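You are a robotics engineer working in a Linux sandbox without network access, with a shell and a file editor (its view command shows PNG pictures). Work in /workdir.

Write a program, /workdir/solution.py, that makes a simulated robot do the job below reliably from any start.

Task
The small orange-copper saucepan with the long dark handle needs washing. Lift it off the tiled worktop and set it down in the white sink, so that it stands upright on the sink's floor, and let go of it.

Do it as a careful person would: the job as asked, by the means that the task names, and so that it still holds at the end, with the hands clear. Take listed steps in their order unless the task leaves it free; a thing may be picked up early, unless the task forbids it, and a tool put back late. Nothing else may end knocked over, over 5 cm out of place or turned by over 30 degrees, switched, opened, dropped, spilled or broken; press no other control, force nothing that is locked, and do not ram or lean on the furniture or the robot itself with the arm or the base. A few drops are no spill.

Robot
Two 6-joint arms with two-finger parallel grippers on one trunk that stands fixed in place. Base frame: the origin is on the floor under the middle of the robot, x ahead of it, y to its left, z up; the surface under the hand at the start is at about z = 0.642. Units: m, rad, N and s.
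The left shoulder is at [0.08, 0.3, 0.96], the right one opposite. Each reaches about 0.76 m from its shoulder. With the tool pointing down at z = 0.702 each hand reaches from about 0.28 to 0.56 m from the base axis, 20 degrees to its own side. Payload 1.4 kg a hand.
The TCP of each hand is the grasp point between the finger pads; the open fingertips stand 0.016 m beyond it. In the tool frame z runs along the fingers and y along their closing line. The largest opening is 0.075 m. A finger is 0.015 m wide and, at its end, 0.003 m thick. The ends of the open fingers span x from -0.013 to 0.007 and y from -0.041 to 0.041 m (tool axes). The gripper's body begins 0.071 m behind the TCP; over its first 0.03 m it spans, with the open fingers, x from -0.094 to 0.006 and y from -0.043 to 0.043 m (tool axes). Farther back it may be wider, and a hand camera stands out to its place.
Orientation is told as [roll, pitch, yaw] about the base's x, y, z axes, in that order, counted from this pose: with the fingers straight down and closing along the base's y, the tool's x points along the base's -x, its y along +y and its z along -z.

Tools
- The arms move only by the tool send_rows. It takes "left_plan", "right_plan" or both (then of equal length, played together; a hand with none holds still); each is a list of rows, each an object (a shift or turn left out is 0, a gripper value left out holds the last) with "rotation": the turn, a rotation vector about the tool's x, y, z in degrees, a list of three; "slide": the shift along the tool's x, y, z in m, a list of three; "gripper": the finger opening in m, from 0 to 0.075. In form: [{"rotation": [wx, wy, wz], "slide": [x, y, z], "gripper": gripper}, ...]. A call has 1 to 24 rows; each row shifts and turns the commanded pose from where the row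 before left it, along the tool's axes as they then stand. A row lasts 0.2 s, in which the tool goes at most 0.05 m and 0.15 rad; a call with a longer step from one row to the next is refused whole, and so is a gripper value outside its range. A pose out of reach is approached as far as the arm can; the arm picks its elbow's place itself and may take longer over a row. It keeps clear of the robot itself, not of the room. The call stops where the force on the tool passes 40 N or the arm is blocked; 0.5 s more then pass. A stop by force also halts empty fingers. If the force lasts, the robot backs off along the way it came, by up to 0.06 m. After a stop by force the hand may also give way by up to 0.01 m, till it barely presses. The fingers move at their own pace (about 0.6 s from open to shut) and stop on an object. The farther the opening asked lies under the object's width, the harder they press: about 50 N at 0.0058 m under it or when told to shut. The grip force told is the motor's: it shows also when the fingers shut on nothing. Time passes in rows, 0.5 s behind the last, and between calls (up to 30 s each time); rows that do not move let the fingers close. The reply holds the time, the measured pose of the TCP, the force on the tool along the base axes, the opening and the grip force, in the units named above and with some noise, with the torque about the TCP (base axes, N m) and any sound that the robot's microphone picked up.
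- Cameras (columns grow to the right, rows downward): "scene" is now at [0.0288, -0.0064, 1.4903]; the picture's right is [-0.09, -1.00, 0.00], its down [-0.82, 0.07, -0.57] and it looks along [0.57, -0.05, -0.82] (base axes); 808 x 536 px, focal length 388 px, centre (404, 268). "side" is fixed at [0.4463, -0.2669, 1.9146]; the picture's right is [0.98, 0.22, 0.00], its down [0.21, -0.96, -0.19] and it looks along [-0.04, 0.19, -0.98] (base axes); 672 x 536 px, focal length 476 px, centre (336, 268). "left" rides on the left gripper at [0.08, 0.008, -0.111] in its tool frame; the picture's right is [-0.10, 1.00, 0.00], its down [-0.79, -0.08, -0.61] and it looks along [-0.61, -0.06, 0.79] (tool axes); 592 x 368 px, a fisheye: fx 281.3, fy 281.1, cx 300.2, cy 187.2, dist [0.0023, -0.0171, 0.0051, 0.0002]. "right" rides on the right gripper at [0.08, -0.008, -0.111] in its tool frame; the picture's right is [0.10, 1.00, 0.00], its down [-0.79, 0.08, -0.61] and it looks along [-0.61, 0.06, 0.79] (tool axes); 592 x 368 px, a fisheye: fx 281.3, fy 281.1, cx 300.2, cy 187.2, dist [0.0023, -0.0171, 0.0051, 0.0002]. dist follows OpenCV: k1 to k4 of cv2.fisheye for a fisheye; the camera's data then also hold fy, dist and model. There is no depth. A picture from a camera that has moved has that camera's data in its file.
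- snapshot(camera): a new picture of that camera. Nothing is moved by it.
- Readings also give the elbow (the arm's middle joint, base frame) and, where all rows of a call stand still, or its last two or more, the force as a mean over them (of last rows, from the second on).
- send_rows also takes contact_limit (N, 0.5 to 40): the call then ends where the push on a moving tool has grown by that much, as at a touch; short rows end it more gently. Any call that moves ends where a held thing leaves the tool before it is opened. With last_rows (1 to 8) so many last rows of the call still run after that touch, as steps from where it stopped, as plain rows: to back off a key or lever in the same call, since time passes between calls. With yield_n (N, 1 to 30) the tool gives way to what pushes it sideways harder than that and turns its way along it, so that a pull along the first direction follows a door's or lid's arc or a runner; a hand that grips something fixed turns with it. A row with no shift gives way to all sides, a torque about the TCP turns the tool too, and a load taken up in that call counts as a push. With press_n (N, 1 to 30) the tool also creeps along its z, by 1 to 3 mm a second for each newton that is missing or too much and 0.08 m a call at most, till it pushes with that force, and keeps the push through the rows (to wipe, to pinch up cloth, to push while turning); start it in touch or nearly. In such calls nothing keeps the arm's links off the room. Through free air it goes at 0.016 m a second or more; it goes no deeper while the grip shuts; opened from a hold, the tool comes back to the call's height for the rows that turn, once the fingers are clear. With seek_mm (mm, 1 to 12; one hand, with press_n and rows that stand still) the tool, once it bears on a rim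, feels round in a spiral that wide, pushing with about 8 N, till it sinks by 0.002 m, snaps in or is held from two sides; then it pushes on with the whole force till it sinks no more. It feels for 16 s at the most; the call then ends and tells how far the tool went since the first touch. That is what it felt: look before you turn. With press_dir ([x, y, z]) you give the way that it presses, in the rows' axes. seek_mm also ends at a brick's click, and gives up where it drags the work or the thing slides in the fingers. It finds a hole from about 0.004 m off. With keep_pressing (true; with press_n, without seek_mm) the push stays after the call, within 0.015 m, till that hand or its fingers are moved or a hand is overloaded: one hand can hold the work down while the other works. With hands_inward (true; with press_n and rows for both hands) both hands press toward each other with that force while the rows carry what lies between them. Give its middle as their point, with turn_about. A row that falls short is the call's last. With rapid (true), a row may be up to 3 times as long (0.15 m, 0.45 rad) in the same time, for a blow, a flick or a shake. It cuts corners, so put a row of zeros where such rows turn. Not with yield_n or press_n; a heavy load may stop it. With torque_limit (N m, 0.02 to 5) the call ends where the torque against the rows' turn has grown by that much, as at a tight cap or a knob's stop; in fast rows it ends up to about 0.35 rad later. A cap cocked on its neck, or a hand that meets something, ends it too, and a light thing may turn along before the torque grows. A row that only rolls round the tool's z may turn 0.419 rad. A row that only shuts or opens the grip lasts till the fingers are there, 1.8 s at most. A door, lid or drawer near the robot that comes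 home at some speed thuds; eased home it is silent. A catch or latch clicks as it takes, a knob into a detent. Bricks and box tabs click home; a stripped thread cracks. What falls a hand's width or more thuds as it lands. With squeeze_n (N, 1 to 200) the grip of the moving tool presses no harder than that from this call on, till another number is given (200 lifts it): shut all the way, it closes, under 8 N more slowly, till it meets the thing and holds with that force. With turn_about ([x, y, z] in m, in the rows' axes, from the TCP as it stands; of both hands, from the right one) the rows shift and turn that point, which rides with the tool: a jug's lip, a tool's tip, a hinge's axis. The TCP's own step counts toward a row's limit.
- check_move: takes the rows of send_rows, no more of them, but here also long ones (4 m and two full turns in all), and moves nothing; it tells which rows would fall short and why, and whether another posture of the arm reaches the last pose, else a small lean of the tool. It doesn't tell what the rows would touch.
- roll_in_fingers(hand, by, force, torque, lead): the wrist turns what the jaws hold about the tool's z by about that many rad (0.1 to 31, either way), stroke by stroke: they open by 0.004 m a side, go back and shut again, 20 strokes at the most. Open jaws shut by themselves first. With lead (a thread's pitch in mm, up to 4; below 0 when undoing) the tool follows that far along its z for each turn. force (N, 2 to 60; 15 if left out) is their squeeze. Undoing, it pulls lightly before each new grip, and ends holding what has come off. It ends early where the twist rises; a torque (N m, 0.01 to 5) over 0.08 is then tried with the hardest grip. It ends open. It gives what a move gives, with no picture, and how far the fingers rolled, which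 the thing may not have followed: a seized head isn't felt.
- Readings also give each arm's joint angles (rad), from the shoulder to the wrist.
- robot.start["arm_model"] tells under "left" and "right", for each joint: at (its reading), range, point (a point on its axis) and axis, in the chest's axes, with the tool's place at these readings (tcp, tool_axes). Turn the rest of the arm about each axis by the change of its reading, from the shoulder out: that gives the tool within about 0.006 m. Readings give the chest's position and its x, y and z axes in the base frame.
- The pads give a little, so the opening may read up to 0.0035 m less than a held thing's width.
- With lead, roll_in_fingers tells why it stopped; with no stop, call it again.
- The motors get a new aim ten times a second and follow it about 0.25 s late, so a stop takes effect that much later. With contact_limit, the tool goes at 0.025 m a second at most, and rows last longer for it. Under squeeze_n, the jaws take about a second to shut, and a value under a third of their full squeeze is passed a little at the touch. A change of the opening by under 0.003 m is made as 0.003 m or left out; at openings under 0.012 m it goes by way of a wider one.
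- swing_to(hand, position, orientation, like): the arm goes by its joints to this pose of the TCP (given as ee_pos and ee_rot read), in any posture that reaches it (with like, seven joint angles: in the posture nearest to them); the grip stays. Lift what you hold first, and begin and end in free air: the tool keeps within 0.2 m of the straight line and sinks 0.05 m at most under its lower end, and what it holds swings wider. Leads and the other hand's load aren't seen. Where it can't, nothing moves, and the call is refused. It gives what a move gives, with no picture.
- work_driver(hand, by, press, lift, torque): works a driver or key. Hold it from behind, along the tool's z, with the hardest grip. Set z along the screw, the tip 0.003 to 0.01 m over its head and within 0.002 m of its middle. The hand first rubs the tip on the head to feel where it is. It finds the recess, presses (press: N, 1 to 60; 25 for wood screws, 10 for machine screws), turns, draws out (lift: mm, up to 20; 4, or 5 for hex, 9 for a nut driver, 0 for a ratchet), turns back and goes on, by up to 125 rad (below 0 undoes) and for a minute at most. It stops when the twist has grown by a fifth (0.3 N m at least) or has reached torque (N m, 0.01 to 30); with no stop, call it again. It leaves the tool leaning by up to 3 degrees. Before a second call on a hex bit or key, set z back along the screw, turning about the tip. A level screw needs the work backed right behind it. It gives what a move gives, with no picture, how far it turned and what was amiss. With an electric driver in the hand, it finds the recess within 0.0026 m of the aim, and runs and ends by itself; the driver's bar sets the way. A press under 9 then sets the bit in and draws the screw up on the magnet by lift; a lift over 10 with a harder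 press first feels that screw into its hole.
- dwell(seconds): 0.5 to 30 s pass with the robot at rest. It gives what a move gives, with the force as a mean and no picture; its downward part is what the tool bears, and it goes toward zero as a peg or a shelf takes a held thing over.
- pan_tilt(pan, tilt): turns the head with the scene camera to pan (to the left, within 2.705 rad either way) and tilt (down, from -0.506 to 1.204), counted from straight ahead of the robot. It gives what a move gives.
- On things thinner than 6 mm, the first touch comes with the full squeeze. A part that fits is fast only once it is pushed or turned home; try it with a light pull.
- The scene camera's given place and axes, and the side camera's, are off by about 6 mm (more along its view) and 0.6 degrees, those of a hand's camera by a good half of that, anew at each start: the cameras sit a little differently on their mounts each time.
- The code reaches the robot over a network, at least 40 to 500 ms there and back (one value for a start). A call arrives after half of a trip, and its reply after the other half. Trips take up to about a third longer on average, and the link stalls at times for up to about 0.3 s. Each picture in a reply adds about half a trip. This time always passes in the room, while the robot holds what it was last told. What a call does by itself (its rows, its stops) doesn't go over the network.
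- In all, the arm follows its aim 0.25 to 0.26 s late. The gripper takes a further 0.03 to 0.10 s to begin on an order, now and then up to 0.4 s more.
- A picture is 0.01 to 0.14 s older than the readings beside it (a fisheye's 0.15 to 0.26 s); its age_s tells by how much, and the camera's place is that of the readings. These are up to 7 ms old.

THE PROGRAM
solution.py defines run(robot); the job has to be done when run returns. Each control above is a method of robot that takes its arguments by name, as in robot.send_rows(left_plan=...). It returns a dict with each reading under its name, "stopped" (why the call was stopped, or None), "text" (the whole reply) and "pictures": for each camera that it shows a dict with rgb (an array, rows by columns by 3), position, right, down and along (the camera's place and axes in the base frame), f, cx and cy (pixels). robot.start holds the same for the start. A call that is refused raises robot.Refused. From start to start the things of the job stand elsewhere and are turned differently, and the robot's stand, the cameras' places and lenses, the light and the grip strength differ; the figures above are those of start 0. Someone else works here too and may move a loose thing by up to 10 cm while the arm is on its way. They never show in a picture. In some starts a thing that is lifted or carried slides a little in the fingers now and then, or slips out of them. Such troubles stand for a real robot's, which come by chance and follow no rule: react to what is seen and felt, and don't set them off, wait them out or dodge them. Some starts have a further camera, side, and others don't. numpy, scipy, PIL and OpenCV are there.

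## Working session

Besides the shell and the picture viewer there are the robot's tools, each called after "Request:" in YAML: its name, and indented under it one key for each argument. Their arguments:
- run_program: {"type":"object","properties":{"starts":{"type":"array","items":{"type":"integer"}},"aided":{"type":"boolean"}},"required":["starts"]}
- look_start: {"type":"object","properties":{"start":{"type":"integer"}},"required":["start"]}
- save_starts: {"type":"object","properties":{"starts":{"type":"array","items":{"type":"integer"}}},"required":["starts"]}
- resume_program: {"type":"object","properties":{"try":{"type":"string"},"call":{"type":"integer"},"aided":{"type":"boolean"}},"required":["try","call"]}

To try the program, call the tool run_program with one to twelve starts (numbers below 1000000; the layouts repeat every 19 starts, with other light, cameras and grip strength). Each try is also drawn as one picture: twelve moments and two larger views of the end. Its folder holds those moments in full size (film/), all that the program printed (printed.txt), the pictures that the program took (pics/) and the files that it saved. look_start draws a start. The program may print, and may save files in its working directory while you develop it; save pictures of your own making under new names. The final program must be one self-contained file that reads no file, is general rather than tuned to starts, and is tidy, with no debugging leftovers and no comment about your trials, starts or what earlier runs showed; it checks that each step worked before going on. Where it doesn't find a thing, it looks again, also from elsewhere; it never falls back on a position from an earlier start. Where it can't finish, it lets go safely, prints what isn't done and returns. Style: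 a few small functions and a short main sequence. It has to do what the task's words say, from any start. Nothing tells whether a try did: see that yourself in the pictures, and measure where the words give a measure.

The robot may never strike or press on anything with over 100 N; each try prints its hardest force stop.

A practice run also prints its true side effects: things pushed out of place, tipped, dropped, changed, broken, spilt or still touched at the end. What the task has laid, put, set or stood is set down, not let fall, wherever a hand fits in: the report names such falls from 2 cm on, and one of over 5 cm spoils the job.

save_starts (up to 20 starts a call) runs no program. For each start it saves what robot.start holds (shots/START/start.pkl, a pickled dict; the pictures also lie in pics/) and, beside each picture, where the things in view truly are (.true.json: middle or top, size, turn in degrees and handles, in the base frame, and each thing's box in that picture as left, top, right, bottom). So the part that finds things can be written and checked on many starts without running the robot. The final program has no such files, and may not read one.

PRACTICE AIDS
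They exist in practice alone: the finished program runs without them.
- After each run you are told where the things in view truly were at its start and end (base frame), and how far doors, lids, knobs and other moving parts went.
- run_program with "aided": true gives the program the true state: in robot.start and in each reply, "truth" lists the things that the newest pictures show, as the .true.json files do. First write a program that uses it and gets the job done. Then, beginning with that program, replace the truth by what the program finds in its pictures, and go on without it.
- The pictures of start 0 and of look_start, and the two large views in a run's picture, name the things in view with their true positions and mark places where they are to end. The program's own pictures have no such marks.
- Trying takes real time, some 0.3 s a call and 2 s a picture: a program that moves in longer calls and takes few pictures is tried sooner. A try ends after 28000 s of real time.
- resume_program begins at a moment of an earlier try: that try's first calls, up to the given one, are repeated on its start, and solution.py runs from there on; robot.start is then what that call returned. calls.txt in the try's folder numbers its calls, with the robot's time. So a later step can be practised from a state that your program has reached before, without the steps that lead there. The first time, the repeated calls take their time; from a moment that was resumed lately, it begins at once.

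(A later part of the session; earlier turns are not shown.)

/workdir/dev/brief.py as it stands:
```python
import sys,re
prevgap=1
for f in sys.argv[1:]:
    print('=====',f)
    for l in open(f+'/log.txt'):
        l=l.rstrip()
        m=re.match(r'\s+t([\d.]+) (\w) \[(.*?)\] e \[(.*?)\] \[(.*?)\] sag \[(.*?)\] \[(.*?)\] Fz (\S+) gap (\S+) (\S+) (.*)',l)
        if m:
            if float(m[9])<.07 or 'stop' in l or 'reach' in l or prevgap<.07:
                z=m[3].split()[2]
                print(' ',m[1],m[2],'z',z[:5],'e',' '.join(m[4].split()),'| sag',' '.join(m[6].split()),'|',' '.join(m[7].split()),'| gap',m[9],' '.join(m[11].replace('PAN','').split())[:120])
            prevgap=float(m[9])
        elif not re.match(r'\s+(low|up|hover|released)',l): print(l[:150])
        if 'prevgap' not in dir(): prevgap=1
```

Request:
run_program:
  starts: [46,47,50,43,53,55,56,44]
  aided: true

```text
start 46: the program ran to its end; ended at 118 s after 63 calls; force stops 0; side effects: none; picture: runs/012_start46/film.png
truly, at the start (base frame, m): small copper saucepan middle [0.446, 0.359, 0.915], turned 157.0 degrees; kitchen sink inside top [0.568, -0.2, 0.642], turned -90.0 degrees; toaster cancel button middle [0.595, 0.58, 0.898], slid to -0.0 (shut 0.0, open 0.002); toaster browning dial middle [0.592, 0.52, 0.898], turned to 100.0 degrees (shut 0.0, open 250.0); odds and ends drawer middle [0.523, 0.489, 0.68], slid to 0.0 (shut 0.0, open 0.328); toaster lever middle [0.701, 0.55, 0.986], slid to -0.0 (shut 0.0, open 0.076)
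truly, at the end (base frame, m): small copper saucepan middle [0.614, -0.258, 0.697], turned 78.0 degrees; kitchen sink inside top [0.568, -0.2, 0.642], turned -90.0 degrees; toaster browning dial middle [0.592, 0.52, 0.898], turned to 100.0 degrees (shut 0.0, open 250.0); toaster cancel button middle [0.595, 0.58, 0.898], slid to -0.0 (shut 0.0, open 0.002)
truly, parts that move: toaster cancel button slides from 0 (shut) to 2 (open) mm: -0 at the start, -0 to -0 on the way, -0 at the end; toaster browning dial turns from 0 (shut) to 250 (open) degrees: 100 at the start, 100 to 100 on the way, 100 at the end; odds and ends drawer slides from 0 (shut) to 328 (open) mm: 0 at the start, 0 to 0 on the way, 0 at the end; toaster lever slides from 0 (shut) to 76 (open) mm: -0 at the start, -0 to -0 on the way, -0 at the end; second tap spout turns from 0 (shut) to 60 (open) degrees: 0 at the start, 0 to 0 on the way, 0 at the end; second cold tap turns from 0 (shut) to 85 (open) degrees: 0 at the start, 0 to 0 on the way, 0 at the end; sink cupboard right door turns from 0 (shut) to 100 (open) degrees: 0 at the start, 0 to 0 on the way, 0 at the end; second hot tap turns from 0 (shut) to 85 (open) degrees: 0 at the start, 0 to 0 on the way, 0 at the end
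The saucepan stands upright in the sink.

start 47: the program ran to its end; ended at 115 s after 60 calls; force stops 0; side effects: none; picture: runs/012_start47/film.png
truly, at the start (base frame, m): small copper saucepan middle [0.398, 0.359, 0.915], turned -115.0 degrees; kitchen sink inside top [0.518, -0.25, 0.642], turned -90.0 degrees; toaster cancel button middle [0.545, 0.53, 0.898], slid to -0.0 (shut 0.0, open 0.002); toaster browning dial middle [0.542, 0.47, 0.898], turned to 100.0 degrees (shut 0.0, open 250.0); odds and ends drawer middle [0.473, 0.439, 0.68], slid to 0.0 (shut 0.0, open 0.328); kettle switch middle [0.573, 0.813, 0.898], turned to 0.0 degrees (shut 0.0, open 14.0); second cold tap middle [0.795, -0.34, 0.976], turned to 0.0 degrees (shut 0.0, open 85.0); second tap spout middle [0.717, -0.25, 1.142], turned to 0.0 degrees (shut 0.0, open 60.0); toaster lever middle [0.651, 0.5, 0.986], slid to -0.0 (shut 0.0, open 0.076); tea towel drawer middle [0.473, 0.886, 0.68], slid to -0.0 (shut 0.0, open 0.328); second hot tap middle [0.795, -0.16, 0.976], turned to 0.0 degrees (shut 0.0, open 85.0); toaster middle [0.682, 0.5, 0.955], turned -90.0 degrees
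truly, at the end (base frame, m): small copper saucepan middle [0.636, -0.145, 0.697], turned -77.0 degrees; kitchen sink inside top [0.518, -0.25, 0.642], turned -90.0 degrees; toaster cancel button middle [0.545, 0.53, 0.898], slid to -0.0 (shut 0.0, open 0.002); toaster browning dial middle [0.542, 0.47, 0.898], turned to 100.0 degrees (shut 0.0, open 250.0)
truly, parts that move: toaster cancel button slides from 0 (shut) to 2 (open) mm: -0 at the start, -0 to -0 on the way, -0 at the end; toaster browning dial turns from 0 (shut) to 250 (open) degrees: 100 at the start, 100 to 100 on the way, 100 at the end; odds and ends drawer slides from 0 (shut) to 328 (open) mm: 0 at the start, 0 to 0 on the way, 0 at the end; kettle switch turns from 0 (shut) to 14 (open) degrees: 0 at the start, 0 to 0 on the way, 0 at the end; second cold tap turns from 0 (shut) to 85 (open) degrees: 0 at the start, 0 to 0 on the way, 0 at the end; second tap spout turns from 0 (shut) to 60 (open) degrees: 0 at the start, 0 to 0 on the way, 0 at the end; toaster lever slides from 0 (shut) to 76 (open) mm: -0 at the start, -0 to -0 on the way, -0 at the end; tea towel drawer slides from 0 (shut) to 328 (open) mm: -0 at the start, -0 to -0 on the way, -0 at the end
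The saucepan stands upright in the sink.

start 50: the program ran to its end; ended at 184 s after 85 calls; force stops 0; side effects: none; picture: runs/012_start50/film.png
truly, at the start (base frame, m): small copper saucepan middle [0.445, 0.165, 0.915], turned -149.0 degrees; kitchen sink inside top [0.568, -0.3, 0.642], turned -90.0 degrees; toaster browning dial middle [0.592, 0.42, 0.898], turned to 100.0 degrees (shut 0.0, open 250.0); odds and ends drawer middle [0.523, 0.389, 0.68], slid to 0.0 (shut 0.0, open 0.328); toaster cancel button middle [0.595, 0.48, 0.898], slid to -0.0 (shut 0.0, open 0.002); toaster lever middle [0.701, 0.45, 0.986], slid to -0.0 (shut 0.0, open 0.076); second tap spout middle [0.767, -0.3, 1.142], turned to 0.0 degrees (shut 0.0, open 60.0)
truly, at the end (base frame, m): small copper saucepan middle [0.609, -0.189, 0.697], turned -67.0 degrees; kitchen sink inside top [0.568, -0.3, 0.642], turned -90.0 degrees
truly, parts that move: toaster browning dial turns from 0 (shut) to 250 (open) degrees: 100 at the start, 100 to 100 on the way, 100 at the end; odds and ends drawer slides from 0 (shut) to 328 (open) mm: 0 at the start, 0 to 0 on the way, 0 at the end; toaster cancel button slides from 0 (shut) to 2 (open) mm: -0 at the start, -0 to -0 on the way, -0 at the end; toaster lever slides from 0 (shut) to 76 (open) mm: -0 at the start, -0 to -0 on the way, -0 at the end; second tap spout turns from 0 (shut) to 60 (open) degrees: 0 at the start, 0 to 0 on the way, 0 at the end; sink cupboard left door turns from 0 (shut) to 100 (open) degrees: 0 at the start, 0 to 0 on the way, 0 at the end; second hot tap turns from 0 (shut) to 85 (open) degrees: 0 at the start, 0 to 0 on the way, 0 at the end; second cold tap turns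 from 0 (shut) to 85 (open) degrees: 0 at the start, 0 to 0 on the way, 0 at the end
Starting afresh: the pan slid in the fingers.
The saucepan stands upright in the sink.

start 43: the program ran to its end; ended at 137 s after 71 calls; force stops 0; side effects: none; picture: runs/012_start43/film.png
truly, at the start (base frame, m): small copper saucepan middle [0.422, 0.324, 0.915], turned 63.0 degrees; kitchen sink inside top [0.568, -0.25, 0.642], turned -90.0 degrees; toaster browning dial middle [0.592, 0.47, 0.898], turned to 100.0 degrees (shut 0.0, open 250.0); toaster cancel button middle [0.595, 0.53, 0.898], slid to -0.0 (shut 0.0, open 0.002); odds and ends drawer middle [0.523, 0.439, 0.68], slid to 0.0 (shut 0.0, open 0.328); toaster lever middle [0.701, 0.5, 0.986], slid to -0.0 (shut 0.0, open 0.076); toaster middle [0.732, 0.5, 0.955], turned -90.0 degrees; toaster cord middle [0.916, 0.376, 0.879]
truly, at the end (base frame, m): small copper saucepan middle [0.544, -0.363, 0.697], turned -48.0 degrees; kitchen sink inside top [0.568, -0.25, 0.642], turned -90.0 degrees
truly, parts that move: toaster browning dial turns from 0 (shut) to 250 (open) degrees: 100 at the start, 100 to 100 on the way, 100 at the end; toaster cancel button slides from 0 (shut) to 2 (open) mm: -0 at the start, -0 to -0 on the way, -0 at the end; odds and ends drawer slides from 0 (shut) to 328 (open) mm: 0 at the start, 0 to 0 on the way, 0 at the end; toaster lever slides from 0 (shut) to 76 (open) mm: -0 at the start, -0 to -0 on the way, -0 at the end; second tap spout turns from 0 (shut) to 60 (open) degrees: 0 at the start, 0 to 0 on the way, 0 at the end; second cold tap turns from 0 (shut) to 85 (open) degrees: 0 at the start, 0 to 0 on the way, 0 at the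 end; second hot tap turns from 0 (shut) to 85 (open) degrees: 0 at the start, 0 to 0 on the way, 0 at the end; sink cupboard right door turns from 0 (shut) to 100 (open) degrees: 0 at the start, 0 to 0 on the way, 0 at the end
The saucepan stands upright in the sink.

start 53: the program ran to its end; ended at 260 s after 127 calls; force stops 0; side effects: none; picture: runs/012_start53/film.png
truly, at the start (base frame, m): small copper saucepan middle [0.451, 0.278, 0.915], turned -156.0 degrees; kitchen sink inside top [0.568, -0.3, 0.642], turned -90.0 degrees; toaster browning dial middle [0.592, 0.42, 0.898], turned to 100.0 degrees (shut 0.0, open 250.0); odds and ends drawer middle [0.523, 0.389, 0.68], slid to 0.0 (shut 0.0, open 0.328); toaster lever middle [0.701, 0.45, 0.986], slid to -0.0 (shut 0.0, open 0.076); toaster middle [0.732, 0.45, 0.955], turned -90.0 degrees; kettle switch middle [0.623, 0.763, 0.898], turned to 0.0 degrees (shut 0.0, open 14.0)
truly, at the end (base frame, m): small copper saucepan middle [0.586, -0.223, 0.697], turned -91.0 degrees; kitchen sink inside top [0.568, -0.3, 0.642], turned -90.0 degrees
truly, parts that move: toaster browning dial turns from 0 (shut) to 250 (open) degrees: 100 at the start, 100 to 100 on the way, 100 at the end; odds and ends drawer slides from 0 (shut) to 328 (open) mm: 0 at the start, 0 to 0 on the way, 0 at the end; toaster lever slides from 0 (shut) to 76 (open) mm: -0 at the start, -0 to -0 on the way, -0 at the end; kettle switch turns from 0 (shut) to 14 (open) degrees: 0 at the start, 0 to 0 on the way, 0 at the end; second tap spout turns from 0 (shut) to 60 (open) degrees: 0 at the start, 0 to 0 on the way, 0 at the end; toaster cancel button slides from 0 (shut) to 2 (open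) mm: -0 at the start, -0 to -0 on the way, -0 at the end; sink cupboard left door turns from 0 (shut) to 100 (open) degrees: 0 at the start, 0 to 0 on the way, 0 at the end; second hot tap turns from 0 (shut) to 85 (open) degrees: 0 at the start, 0 to 0 on the way, 0 at the end
Starting afresh: the pan slid in the fingers.
Starting afresh: the pan slid in the fingers.
Starting afresh: stopped in row 4 (right hand): the held thing left the tool; the commanded pose is now the measured one.
The saucepan stands upright in the sink.

start 55: the program ran to its end; ended at 154 s after 69 calls; force stops 0; side effects: none; picture: runs/012_start55/film.png
truly, at the start (base frame, m): small copper saucepan middle [0.49, 0.26, 0.915], turned 171.0 degrees; kitchen sink inside top [0.518, -0.3, 0.642], turned -90.0 degrees; toaster browning dial middle [0.542, 0.42, 0.898], turned to 100.0 degrees (shut 0.0, open 250.0); odds and ends drawer middle [0.473, 0.389, 0.68], slid to 0.0 (shut 0.0, open 0.328); toaster lever middle [0.651, 0.45, 0.986], slid to -0.0 (shut 0.0, open 0.076); toaster middle [0.682, 0.45, 0.955], turned -90.0 degrees; kettle switch middle [0.573, 0.763, 0.898], turned to 0.0 degrees (shut 0.0, open 14.0); second tap spout middle [0.717, -0.3, 1.142], turned to 0.0 degrees (shut 0.0, open 60.0); second hot tap middle [0.795, -0.21, 0.976], turned to 0.0 degrees (shut 0.0, open 85.0); second cold tap middle [0.795, -0.39, 0.976], turned to 0.0 degrees (shut 0.0, open 85.0); plug middle [0.792, -0.138, 0.885], turned -90.0 degrees
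truly, at the end (base frame, m): small copper saucepan middle [0.532, -0.21, 0.697], turned -78.0 degrees; kitchen sink inside top [0.518, -0.3, 0.642], turned -90.0 degrees; toaster browning dial middle [0.542, 0.42, 0.898], turned to 100.0 degrees (shut 0.0, open 250.0)
truly, parts that move: toaster browning dial turns from 0 (shut) to 250 (open) degrees: 100 at the start, 100 to 100 on the way, 100 at the end; odds and ends drawer slides from 0 (shut) to 328 (open) mm: 0 at the start, 0 to 0 on the way, 0 at the end; toaster lever slides from 0 (shut) to 76 (open) mm: -0 at the start, -0 to -0 on the way, -0 at the end; kettle switch turns from 0 (shut) to 14 (open) degrees: 0 at the start, 0 to 0 on the way, 0 at the end; second tap spout turns from 0 (shut) to 60 (open) degrees: 0 at the start, 0 to 0 on the way, 0 at the end; second hot tap turns from 0 (shut) to 85 (open) degrees: 0 at the start, 0 to 0 on the way, 0 at the end; second cold tap turns from 0 (shut) to 85 (open) degrees: 0 at the start, 0 to 0 on the way, 0 at the end; toaster cancel button slides from 0 (shut) to 2 (open) mm: -0 at the start, -0 to -0 on the way, -0 at the end
Starting afresh: the pan is not where it was.
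The saucepan stands upright in the sink.

start 56: the program ran to its end; ended at 179 s after 91 calls; force stops 0; side effects: none; picture: runs/012_start56/film.png
truly, at the start (base frame, m): small copper saucepan middle [0.496, 0.169, 0.915], turned -147.0 degrees; kitchen sink inside top [0.518, -0.3, 0.642], turned -90.0 degrees; toaster browning dial middle [0.542, 0.42, 0.898], turned to 100.0 degrees (shut 0.0, open 250.0); toaster cancel button middle [0.545, 0.48, 0.898], slid to -0.0 (shut 0.0, open 0.002); odds and ends drawer middle [0.473, 0.389, 0.68], slid to 0.0 (shut 0.0, open 0.328); toaster lever middle [0.651, 0.45, 0.986], slid to -0.0 (shut 0.0, open 0.076); toaster middle [0.682, 0.45, 0.955], turned -90.0 degrees; second tap spout middle [0.717, -0.3, 1.142], turned to 0.0 degrees (shut 0.0, open 60.0); second cold tap middle [0.795, -0.39, 0.976], turned to 0.0 degrees (shut 0.0, open 85.0); second hot tap middle [0.795, -0.21, 0.976], turned to 0.0 degrees (shut 0.0, open 85.0); plug middle [0.792, -0.107, 0.885], turned -90.0 degrees
truly, at the end (base frame, m): small copper saucepan middle [0.547, -0.19, 0.697], turned -88.0 degrees; kitchen sink inside top [0.518, -0.3, 0.642], turned -90.0 degrees; toaster browning dial middle [0.542, 0.42, 0.898], turned to 100.0 degrees (shut 0.0, open 250.0)
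truly, parts that move: toaster browning dial turns from 0 (shut) to 250 (open) degrees: 100 at the start, 100 to 100 on the way, 100 at the end; toaster cancel button slides from 0 (shut) to 2 (open) mm: -0 at the start, -0 to -0 on the way, -0 at the end; odds and ends drawer slides from 0 (shut) to 328 (open) mm: 0 at the start, 0 to 0 on the way, 0 at the end; toaster lever slides from 0 (shut) to 76 (open) mm: -0 at the start, -0 to -0 on the way, -0 at the end; second tap spout turns from 0 (shut) to 60 (open) degrees: 0 at the start, 0 to 0 on the way, 0 at the end; second cold tap turns from 0 (shut) to 85 (open) degrees: 0 at the start, 0 to 0 on the way, 0 at the end; second hot tap turns from 0 (shut) to 85 (open) degrees: 0 at the start, 0 to 0 on the way, 0 at the end; sink cupboard left door turns from 0 (shut) to 100 (open) degrees: 0 at the start, 0 to 0 on the way, 0 at the end
Starting afresh: the pan is not where it was.
Starting afresh: the pan slid in the fingers.
The saucepan stands upright in the sink.

start 44: the program ran to its end; ended at 116 s after 60 calls; force stops 0; side effects: none; picture: runs/012_start44/film.png
truly, at the start (base frame, m): small copper saucepan middle [0.378, 0.168, 0.915], turned -113.0 degrees; kitchen sink inside top [0.518, -0.3, 0.642], turned -90.0 degrees; toaster browning dial middle [0.542, 0.42, 0.898], turned to 100.0 degrees (shut 0.0, open 250.0); toaster cancel button middle [0.545, 0.48, 0.898], slid to -0.0 (shut 0.0, open 0.002); odds and ends drawer middle [0.473, 0.389, 0.68], slid to 0.0 (shut 0.0, open 0.328); toaster lever middle [0.651, 0.45, 0.986], slid to -0.0 (shut 0.0, open 0.076); toaster middle [0.682, 0.45, 0.955], turned -90.0 degrees; toaster cord middle [0.866,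 0.326, 0.879]; second tap spout middle [0.717, -0.3, 1.142], turned to 0.0 degrees (shut 0.0, open 60.0); second cold tap middle [0.795, -0.39, 0.976], turned to 0.0 degrees (shut 0.0, open 85.0); second hot tap middle [0.795, -0.21, 0.976], turned to 0.0 degrees (shut 0.0, open 85.0); plug middle [0.792, -0.139, 0.885], turned -90.0 degrees; toaster plug middle [0.946, 0.3, 0.985], turned -90.0 degrees
truly, at the end (base frame, m): small copper saucepan middle [0.581, -0.268, 0.697], turned -91.0 degrees; kitchen sink inside top [0.518, -0.3, 0.642], turned -90.0 degrees; toaster cancel button middle [0.545, 0.48, 0.898], slid to -0.0 (shut 0.0, open 0.002); toaster browning dial middle [0.542, 0.42, 0.898], turned to 100.0 degrees (shut 0.0, open 250.0)
truly, parts that move: toaster browning dial turns from 0 (shut) to 250 (open) degrees: 100 at the start, 100 to 100 on the way, 100 at the end; toaster cancel button slides from 0 (shut) to 2 (open) mm: -0 at the start, -0 to -0 on the way, -0 at the end; odds and ends drawer slides from 0 (shut) to 328 (open) mm: 0 at the start, 0 to 0 on the way, 0 at the end; toaster lever slides from 0 (shut) to 76 (open) mm: -0 at the start, -0 to -0 on the way, -0 at the end; second tap spout turns from 0 (shut) to 60 (open) degrees: 0 at the start, 0 to 0 on the way, 0 at the end; second cold tap turns from 0 (shut) to 85 (open) degrees: 0 at the start, 0 to 0 on the way, 0 at the end; second hot tap turns from 0 (shut) to 85 (open) degrees: 0 at the start, 0 to 0 on the way, 0 at the end; sink cupboard left door turns from 0 (shut) to 100 (open) degrees: 0 at the start, 0 to 0 on the way, 0 at the end
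The saucepan stands upright in the sink.
```

```bash
cd /workdir; for s in 46 47 50 43 53 55 56 44; do echo == $s; grep -E "UP sunk|PRINT St|PLAN" runs/012_start$s/log.txt | sed -E 's/np.float64|array//g; s/around \[[^]]*\]//; s/ +/ /g; s/sink \[.*//' | cut -c1-130; done; python3 dev/brief.py runs/012_start43 | tail -22 | cut -c1-150;  python3 dev/brief.py runs/012_start46 | tail -14 | cut -c1-150
```

```text
== 46
PLAN [0.54 0.324 2.775] ((0.021), 'left', 1, ([ 25., -120.]), ([-0.14, 0.42]), 160, 0.86) 
 fit left UP sunk -5 [0.526 0.326 0.907] [-3. -3.] 0.73 PAN [0.519 0.328] 169 tilt 3 pitch -2 low 0.903
PLAN [0.455 0.224 2.985] ((0.034), 'right', -1, ([ 52., -150.]), ([ 0.02, -0.15]), 80, 0.642) 
 fit right UP sunk -2 [0.444 0.213 0.914] [-1. -6.] 0.77 PAN [0.441 0.209] 171 tilt 6 pitch -5 low 0.888
== 47
PLAN [ 0.453 0.443 -2.042] ((0.032), 'left', 1, ([ 25., 120.]), ([-0.14, 0.42]), -61, 0.86) 
 fit left UP sunk -8 [0.425 0.444 0.892] [-5. 2.] 0.72 PAN [0.424 0.443] -108 tilt 7 pitch 6 low 0.895
PLAN [ 0.411 0.199 -0.733] (0.045, 'right', 1, ([ 45., 140.]), ([0.06, 0.18]), -91, 0.642) 
 fit right UP sunk -7 [0.397 0.138 0.893] [4. 0.] 0.58 PAN [0.388 0.148] -49 tilt 4 pitch -2 low 0.896
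== 50
PLAN [ 0.517 0.21 -2.618] ((0.03), 'left', 1, ([ 25., 110.]), ([-0.12, 0.42]), -110, 0.86) 
 fit left UP sunk -5 [0.52 0.212 0.905] [-3. 2.] 0.77 PAN [0.516 0.216] -144 tilt 3 pitch 2 low 0.904
PLAN [ 0.452 0.132 -1.833] (0.045, 'right', 1, ([ 45., 140.]), ([0.06, 0.18]), -90, 0.642) 
 fit right UP sunk 24 [0.444 0.133 0.877] [ 3. -5.] 0.75 PAN [0.441 0.124] -97 tilt 6 pitch 1 low 0.865
PRINT Starting afresh: the pan slid in the fingers.
PLAN [ 0.438 0.124 -1.754] ((0.043), 'right', 1, ([ 35., 150.]), ([0.02, 0.18]), -80, 0.642) 
 fit right UP sunk -13 [0.438 0.121 0.91 ] [1. 0.] 0.72 PAN [0.436 0.114] -94 tilt 7 pitch 1 low 0.904
== 43
PLAN [0.387 0.252 1.126] ((0.018), 'left', -1, ([ 25., -90.]), ([-0.14, 0.42]), 110, 0.86) 
 fit left UP sunk 2 [0.438 0.248 0.892] [6. 5.] 0.76 PAN [0.427 0.244] 58 tilt 2 pitch 1 low 0.899
PLAN [0.436 0.178 1.833] ((0.03), 'right', 1, ([ 45., -20.]), ([-0.08, -0.06]), -40, 0.642) 
 fit right UP sunk 11 [0.426 0.155 0.903] [3. 0.] 0.67 PAN [0.426 0.138] 104 tilt 6 pitch 3 low 0.885
== 53
PLAN [ 0.521 0.312 -2.723] ((0.028), 'left', -1, ([ 15., 120.]), ([-0.11, 0.43]), -119, 0.86) 
 fit left UP sunk 35 [0.538 0.302 0.851] [ 0. -1.] 0.69 PAN [0.536 0.301] -171 tilt 3 pitch -4 low 0.861
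PRINT Starting afresh: the pan slid in the fingers.
PLAN [ 0.533 0.302 -3.011] ((0.024), 'left', -1, ([ 25., 120.]), ([-0.11, 0.43]), -109, 0.86) 
 fit left UP sunk -9 [0.53 0.3 0.9 ] [ 2. -3.] 0.74 PAN [0.528 0.302] -178 tilt 5 pitch -5 low 0.905
PLAN [ 0.454 0.132 -2.042] (0.045, 'right', 1, ([ 45., 150.]), ([0.06, 0.18]), -89, 0.642) 
 fit right UP sunk -2 [0.433 0.117 0.897] [ 1. -1.] 0.78 PAN [0.423 0.116] -115 tilt 5 pitch -5 low 0.895
PRINT Starting afresh: the pan slid in the fingers.
PLAN [ 0.414 0.11 -1.99 ] (0.045, 'right', 1, ([ 45., 140.]), ([0.06, 0.18]), -89, 0.642) 
PRINT Starting afresh: stopped in row 4 (right hand): the held thing left the tool; the commanded pose is now the measured one.
PLAN [ 0.391 0.093 -2.094] ((0.043), 'right', 1, ([ 35., 150.]), ([0.04, 0.18]), -89, 0.642) 
 fit right UP sunk -1 [0.428 0.1 0.901] [-4. 0.] 0.65 PAN [0.412 0.086] -120 tilt 2 pitch -2 low 0.904
== 55
PLAN [0.569 0.242 2.985] ((0.024), 'left', -1, ([ 25., 120.]), ([-0.09, 0.44]), -111, 0.86) 
PRINT Starting afresh: the pan is not where it was.
PLAN [0.521 0.202 2.985] ((0.03), 'left', -1, ([ 15., 120.]), ([-0.09, 0.44]), -111, 0.86) 
 fit left UP sunk -9 [0.524 0.205 0.903] [ 0. -3.] 0.68 PAN [0.523 0.199] 162 tilt 4 pitch -3 low 0.903
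PLAN [ 0.437 0.143 -2.121] (0.045, 'right', 1, ([ 45., 150.]), ([0.02, 0.18]), -81, 0.642) 
 fit right UP sunk 13 [0.431 0.115 0.882] [2. 6.] 0.73 PAN [0.408 0.126] -119 tilt 5 pitch -5 low 0.888
== 56
PLAN [ 0.562 0.221 -2.592] ((0.025), 'left', -1, ([35., 70.]), ([-0.09, 0.44]), -30, 0.86) 
PRINT Starting afresh: the pan is not where it was.
PLAN [ 0.556 0.287 -2.566] ((0.024), 'left', -1, ([ 25., 120.]), ([-0.09, 0.44]), -110, 0.86) 
 fit left UP sunk 31 [0.558 0.273 0.856] [-2. 1.] 0.67 PAN [0.556 0.278] -162 tilt 1 pitch 0 low 0.860
PRINT Starting afresh: the pan slid in the fingers.
PLAN [ 0.55 0.284 -2.827] ((0.03), 'left', -1, ([ 15., 120.]), ([-0.09, 0.44]), -110, 0.86) 
 fit left UP sunk -9 [0.561 0.262 0.904] [0. 0.] 0.61 PAN [0.561 0.268] -175 tilt 3 pitch -2 low 0.903
PLAN [ 0.423 0.152 -2.173] ((0.04), 'right', 1, ([ 45., 160.]), ([0.04, 0.18]), -90, 0.642) 
 fit right UP sunk -5 [0.388 0.122 0.914] [ 2. -1.] 0.77 PAN [0.391 0.122] -131 tilt 4 pitch -1 low 0.900
== 44
PLAN [ 0.412 0.246 -1.99 ] ((0.033), 'left', 1, ([25., 90.]), ([-0.09, 0.44]), -30, 0.86) 
 fit left UP sunk -3 [0.406 0.257 0.898] [-1. 4.] 0.77 PAN [0.404 0.258] -107 tilt 3 pitch 2 low 0.898
PLAN [ 0.427 0.145 -0.419] ((0.038), 'right', 1, ([ 35., 100.]), ([0.08, 0.12]), -90, 0.642) 
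 fit right UP sunk 0 [0.417 0.121 0.894] [-1. -2.] 0.73 PAN [0.409 0.118] -25 tilt 3 pitch 0 low 0.896
    fit scene  [0.432 0.176 0.866] [ 0. -4.] 0.72 around  PAN [0.433 0.171] 105 tilt 0 pitch 0 low 0.860
PLAN [0.436 0.178 1.833] (np.float64(0.03), 'right', 1, array([ 45., -20.]), array([-0.08, -0.06]), -40, 0.642) sink [ 0.573 -0.245  0.   ]
    fit right  [0.438 0.18  0.875] [-1. -4.] 0.75 around [0.436 0.178 0.86 ] PAN [0.433 0.171] 105 tilt 0 pitch 0 low 0.860
    fit right  [0.439 0.178 0.874] [ 0. -4.] 0.71 around [0.438 0.18  0.875] PAN [0.433 0.171] 105 tilt 0 pitch 0 low 0.860
    fit right  [0.434 0.185 0.87 ] [ 1. -4.] 0.61 around [0.439 0.178 0.874] PAN [0.433 0.171] 105 tilt 0 pitch 0 low 0.860
  85.7 r z 0.908 e 6 -2 14 | sag -6 2 -14 | -1 1 1 | gap 0.0068 [0.435 0.171] 105 tilt 0 pitch -1 low 0.861
  86.9 r z 0.938 e 5 8 -11 | sag -5 -8 11 | -1 0 2 | gap 0.0062 [0.435 0.17 ] 107 tilt 1 pitch 1 low 0.861
  88.3 r z 0.967 e -9 -15 -26 | sag 5 8 37 | 1 -5 -1 | gap 0.0053 [0.42 0.131] 104 tilt 8 pitch 0 low 0.860
  89.6 r z 0.967 e -11 -18 -22 | sag 13 22 60 | 3 -10 -6 | gap 0.0053 [0.418 0.127] 103 tilt 9 pitch 0 low 0.862
  90.8 r z 0.967 e -4 -7 -5 | sag 11 24 67 | 4 -11 -7 | gap 0.0053 [0.426 0.138] 104 tilt 6 pitch 3 low 0.885
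    fit right UP sunk 11 [0.426 0.155 0.903] [3. 0.] 0.67 around [0.428 0.15  0.898] PAN [0.426 0.138] 104 tilt 6 pitch 3 low 0.885
  97.3 r z 0.714 e 1 -10 106 | sag 4 -11 -47 | 2 -6 -1 | gap 0.0029 [ 0.496 -0.317] -45 tilt 6 pitch 2 low 0.752
  98.5 r z 0.714 e -1 -10 37 | sag 6 -11 23 | 2 -6 -1 | gap 0.0029 [ 0.494 -0.317] -45 tilt 6 pitch 3 low 0.681
  100.6 r z 0.704 e -5 3 4 | sag 5 -3 -4 | -1 -1 1 | gap 0.0029 [ 0.486 -0.3 ] -47 tilt 1 pitch -1 low 0.641
  101.4 r z 0.704 e -5 3 4 | sag 5 -3 -4 | -1 -1 1 | gap 0.0029 [ 0.486 -0.3 ] -47 tilt 1 pitch -1 low 0.641
  102.2 r z 0.704 e -5 3 4 | sag 5 -3 -4 | -1 -1 1 | gap 0.0029 [ 0.486 -0.3 ] -47 tilt 1 pitch -1 low 0.641
  103.8 r z 0.704 e 2 3 5 | sag -2 -3 -5 | 0 -1 0 | gap 0.075 [ 0.487 -0.299] -48 tilt 0 pitch 0 low 0.641
    fit scene  False [-1. -2.] 0.41 around  PAN [ 0.487 -0.299] -48 tilt 0 pitch 0 low 0.641
    fit scene  False [0. 2.] 0.40 around  PAN [ 0.487 -0.299] -48 tilt 0 pitch 0 low 0.641
    fit scene  False [1. 4.] 0.41 around  PAN [ 0.487 -0.299] -48 tilt 0 pitch 0 low 0.641
    fit left  [ 0.466 -0.294  0.633] [1. 2.] 0.72 around  PAN [ 0.487 -0.299] -48 tilt 0 pitch 0 low 0.641
PRINT The saucepan stands upright in the sink.
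  86.1 r z 0.94 e -3 5 -17 | sag 3 -5 17 | 0 -1 0 | gap 0.0079 [0.44 0.225] 170 tilt 1 pitch -1 low 0.861
  87.4 r z 0.966 e -10 -12 -31 | sag 13 7 49 | -2 -6 4 | gap 0.0077 [0.431 0.204] 171 tilt 7 pitch 0 low 0.860
  88.7 r z 0.966 e -5 -13 -23 | sag 15 15 72 | -4 -10 7 | gap 0.0077 [0.435 0.202] 171 tilt 8 pitch -2 low 0.864
  89.7 r z 0.966 e 0 -7 -2 | sag 12 16 76 | -4 -10 8 | gap 0.0077 [0.441 0.207] 170 tilt 5 pitch -5 low 0.890
    fit right UP sunk -2 [0.444 0.213 0.914] [-1. -6.] 0.77 around [0.449 0.217 0.895] PAN [0.441 0.209] 171 tilt 6 pitch -5 low 0.888
  96.2 r z 0.713 e -20 -4 42 | sag 31 -6 18 | -3 -4 9 | gap 0.0079 [ 0.578 -0.344] 81 tilt 11 pitch -11 low 0.682
  97.0 r z 0.713 e -21 -4 27 | sag 32 -6 33 | -3 -4 9 | gap 0.0079 [ 0.577 -0.345] 82 tilt 11 pitch -11 low 0.666
  99.0 r z 0.703 e -7 5 -1 | sag 7 -5 1 | -1 0 2 | gap 0.0075 [ 0.593 -0.337] 78 tilt 5 pitch -5 low 0.643
  99.8 r z 0.703 e -7 4 -1 | sag 7 -4 1 | -1 -1 2 | gap 0.0075 [ 0.593 -0.337] 78 tilt 5 pitch -5 low 0.643
  100.7 r z 0.695 e -4 5 6 | sag 4 -5 -6 | 0 0 2 | gap 0.0075 [ 0.597 -0.336] 78 tilt 4 pitch -5 low 0.643
  101.6 r z 0.695 e -4 5 6 | sag 4 -5 -6 | 0 0 2 | gap 0.0075 [ 0.597 -0.336] 78 tilt 4 pitch -5 low 0.643
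  103.2 r z 0.695 e 1 5 4 | sag -1 -5 -4 | 0 0 0 | gap 0.0746 [ 0.596 -0.342] 78 tilt 0 pitch 0 low 0.641
    fit scene  [ 0.606 -0.338  0.652] [0. 0.] 0.73 around  PAN [ 0.596 -0.342] 78 tilt 0 pitch 0 low 0.641
PRINT The saucepan stands upright in the sink.
```

```bash
cd /workdir; python3 dev/brief.py runs/012_start53 | tail -45 | grep -v "fit right  " | cut -c1-150; python3 dev/brief.py runs/012_start50 | tail -14 | cut -c1-150
```

```text
  140.3 r z 0.947 e -10 -8 -34 | sag 10 9 49 | 0 -7 -1 | gap 0.0074 [0.423 0.109] -116 tilt 1 pitch -1 low 0.870
  141.8 r z 0.947 e -8 -1 -4 | sag 14 6 54 | 1 -9 0 | gap 0.0074 [0.423 0.116] -115 tilt 5 pitch -5 low 0.895
    fit right UP sunk -2 [0.433 0.117 0.897] [ 1. -1.] 0.78 around [0.433 0.117 0.879] PAN [0.423 0.116] -115 tilt 5 pitch -5 low 0.895
PRINT Starting afresh: the pan slid in the fingers.
  144.7 r z 0.947 e -15 -6 -33 | sag 15 6 33 | 1 -6 0 | gap 0.0074 [0.416 0.112] -116 tilt 1 pitch -1 low 0.869
  145.8 r z 0.939 e -14 -6 -30 | sag 14 6 30 | 1 -6 -1 | gap 0.0074 [0.416 0.112] -116 tilt 1 pitch -1 low 0.865
  146.8 r z 0.931 e -14 -7 -25 | sag 14 7 25 | 1 -6 0 | gap 0.0074 [0.416 0.111] -116 tilt 1 pitch -1 low 0.862
  147.8 r z 0.923 e -15 -7 -19 | sag 15 7 19 | 0 -5 0 | gap 0.0074 [0.415 0.112] -116 tilt 2 pitch -1 low 0.861
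  148.9 r z 0.915 e -16 -6 -11 | sag 16 6 11 | 0 -4 0 | gap 0.0074 [0.414 0.112] -116 tilt 3 pitch -1 low 0.860
  149.9 r z 0.907 e -16 -6 -4 | sag 16 6 4 | -1 -4 0 | gap 0.0074 [0.414 0.112] -116 tilt 3 pitch -2 low 0.861
  150.9 r z 0.899 e -16 -6 4 | sag 16 6 -4 | 0 -4 0 | gap 0.0074 [0.413 0.112] -116 tilt 4 pitch -2 low 0.860
  152.8 r z 0.899 e 0 -1 9 | sag 0 1 -9 | 0 0 -1 | gap 0.0749 [0.417 0.112] -115 tilt 1 pitch 1 low 0.861
    fit scene  [0.413 0.11  0.861] [-2. -4.] 0.76 around  PAN [0.417 0.112] -115 tilt 1 pitch 1 low 0.861
PLAN [ 0.414  0.11  -1.99 ] (0.045, 'right', 1, array([ 45., 140.]), array([0.06, 0.18]), -89, 0.642) sink [ 0.568 -0.302  0.015]
  188.0 r z 0.898 e 3 -7 8 | sag -3 7 -8 | 0 0 0 | gap 0.0077 [0.413 0.107] -121 tilt 3 pitch -2 low 0.861
  189.2 r z 0.925 e -3 -4 -20 | sag 3 4 20 | 0 -2 1 | gap 0.0077 [0.407 0.104] -120 tilt 1 pitch 1 low 0.861
  191.1 r z 0.951 e -1 -1 15 | sag 4 4 4 | 0 -1 0 | gap 0.0 [0.395 0.095] -121 tilt 1 pitch 1 low 0.861 stopped in row 4 (right hand): the held thing 
PRINT Starting afresh: stopped in row 4 (right hand): the held thing left the tool; the commanded pose is now the measured one.
  193.5 r z 1.061 e 3 1 -9 | sag -3 -1 9 | 0 -1 0 | gap 0.0 [0.395 0.095] -121 tilt 1 pitch 1 low 0.861
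  199.2 r z 1.06 e 123 112 0 | sag -123 -112 0 | 17 0 31 | gap 0.0 [0.395 0.095] -121 tilt 1 pitch 1 low 0.861
  201.2 r z 1.06 e 2 3 -1 | sag -2 -3 1 | 0 -1 0 | gap 0.0 [0.395 0.095] -121 tilt 1 pitch 1 low 0.861
  203.1 r z 1.06 e 2 2 0 | sag -2 -2 0 | 0 0 0 | gap 0.0749 [0.395 0.095] -121 tilt 1 pitch 1 low 0.861
    fit scene  [0.388 0.093 0.864] [-1. -3.] 0.79 around  PAN [0.395 0.095] -121 tilt 1 pitch 1 low 0.861
PLAN [ 0.391  0.093 -2.094] (np.float64(0.043), 'right', 1, array([ 35., 150.]), array([0.04, 0.18]), -89, 0.642) sink [ 0.568 -0.302  0.015]
  226.5 r z 0.897 e 0 -4 0 | sag 0 4 0 | 0 0 0 | gap 0.0074 [0.394 0.095] -121 tilt 2 pitch 1 low 0.859
  227.7 r z 0.92 e -11 -4 -20 | sag 11 4 20 | 1 -3 0 | gap 0.007 [0.393 0.092] -119 tilt 1 pitch 1 low 0.863
  229.4 r z 0.943 e -3 1 -11 | sag 13 2 31 | 1 -5 -1 | gap 0.007 [0.41 0.09] -120 tilt 1 pitch 1 low 0.893
  230.4 r z 0.943 e -2 -1 -17 | sag 13 3 49 | 1 -7 0 | gap 0.007 [0.412 0.087] -120 tilt 1 pitch 1 low 0.888
  231.7 r z 0.943 e -1 -2 1 | sag 13 3 48 | 1 -7 0 | gap 0.007 [0.412 0.086] -120 tilt 2 pitch -2 low 0.904
    fit right UP sunk -1 [0.428 0.1   0.901] [-4.  0.] 0.65 around [0.421 0.084 0.884] PAN [0.412 0.086] -120 tilt 2 pitch -2 low 0.904
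  237.6 r z 0.69 e -29 -6 17 | sag 38 15 29 | 4 -6 -5 | gap 0.007 [ 0.57 -0.135] -92 tilt 6 pitch -6 low 0.662
  239.4 r z 0.68 e -16 -11 -5 | sag 16 11 5 | 2 -3 -2 | gap 0.0067 [ 0.585 -0.138] -90 tilt 1 pitch -1 low 0.641
  240.5 r z 0.68 e -16 -12 -5 | sag 16 12 5 | 1 -3 -2 | gap 0.0067 [ 0.585 -0.138] -90 tilt 0 pitch -1 low 0.642
  241.5 r z 0.672 e -14 -11 2 | sag 14 11 -2 | 1 -3 -3 | gap 0.0067 [ 0.586 -0.139] -91 tilt 0 pitch 0 low 0.641
  242.5 r z 0.664 e -13 -11 9 | sag 13 11 -9 | 1 -3 -3 | gap 0.0067 [ 0.587 -0.138] -91 tilt 0 pitch 0 low 0.641
  243.6 r z 0.664 e -13 -11 9 | sag 13 11 -9 | 1 -3 -3 | gap 0.0067 [ 0.587 -0.138] -91 tilt 0 pitch 0 low 0.641
  245.7 r z 0.664 e -4 -8 2 | sag 4 8 -2 | 0 -1 -1 | gap 0.0749 [ 0.587 -0.138] -91 tilt 0 pitch 0 low 0.641
    fit scene  [ 0.582 -0.138  0.647] [-1. -1.] 0.71 around  PAN [ 0.587 -0.138] -91 tilt 0 pitch 0 low 0.641
PRINT The saucepan stands upright in the sink.
    fit right  [0.431 0.139 0.865] [ 4. -1.] 0.77 around [0.43  0.138 0.866] PAN [0.439 0.12 ] -99 tilt 0 pitch 0 low 0.860
    fit right  [0.429 0.131 0.865] [4. 1.] 0.71 around [0.431 0.139 0.865] PAN [0.439 0.12 ] -99 tilt 0 pitch 0 low 0.860
  152.0 r z 0.9 e -2 4 -4 | sag 2 -4 4 | 1 -1 -1 | gap 0.0065 [0.434 0.128] -94 tilt 6 pitch 1 low 0.861
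  153.4 r z 0.921 e -12 1 -24 | sag 12 -1 24 | 2 -4 -1 | gap 0.0065 [0.428 0.122] -94 tilt 4 pitch 2 low 0.862
  155.2 r z 0.941 e -10 -2 -22 | sag 20 0 46 | 3 -7 -2 | gap 0.0065 [0.429 0.115] -93 tilt 6 pitch 3 low 0.884
  156.5 r z 0.941 e -2 -2 -2 | sag 20 0 49 | 4 -8 -2 | gap 0.0065 [0.436 0.114] -94 tilt 7 pitch 1 low 0.904
    fit right UP sunk -13 [0.438 0.121 0.91 ] [1. 0.] 0.72 around [0.433 0.115 0.88 ] PAN [0.436 0.114] -94 tilt 7 pitch 1 low 0.904
  162.3 r z 0.688 e -23 1 17 | sag 40 5 27 | 6 -4 -7 | gap 0.0052 [ 0.574 -0.123] -71 tilt 15 pitch -12 low 0.657
  164.2 r z 0.678 e -21 2 6 | sag 21 -2 -6 | 3 -2 -5 | gap 0.0052 [ 0.578 -0.119] -71 tilt 10 pitch -8 low 0.642
  165.4 r z 0.678 e -21 1 6 | sag 21 -1 -6 | 3 -2 -5 | gap 0.0052 [ 0.578 -0.119] -71 tilt 10 pitch -8 low 0.642
  166.6 r z 0.678 e -21 1 6 | sag 21 -1 -6 | 3 -2 -5 | gap 0.0052 [ 0.578 -0.119] -71 tilt 10 pitch -8 low 0.642
  168.5 r z 0.678 e -3 6 5 | sag 3 -6 -5 | 0 1 -1 | gap 0.0749 [ 0.576 -0.11 ] -67 tilt 0 pitch 0 low 0.641
    fit scene  [ 0.568 -0.105  0.651] [1. 0.] 0.70 around  PAN [ 0.576 -0.11 ] -67 tilt 0 pitch 0 low 0.641
PRINT The saucepan stands upright in the sink.
```

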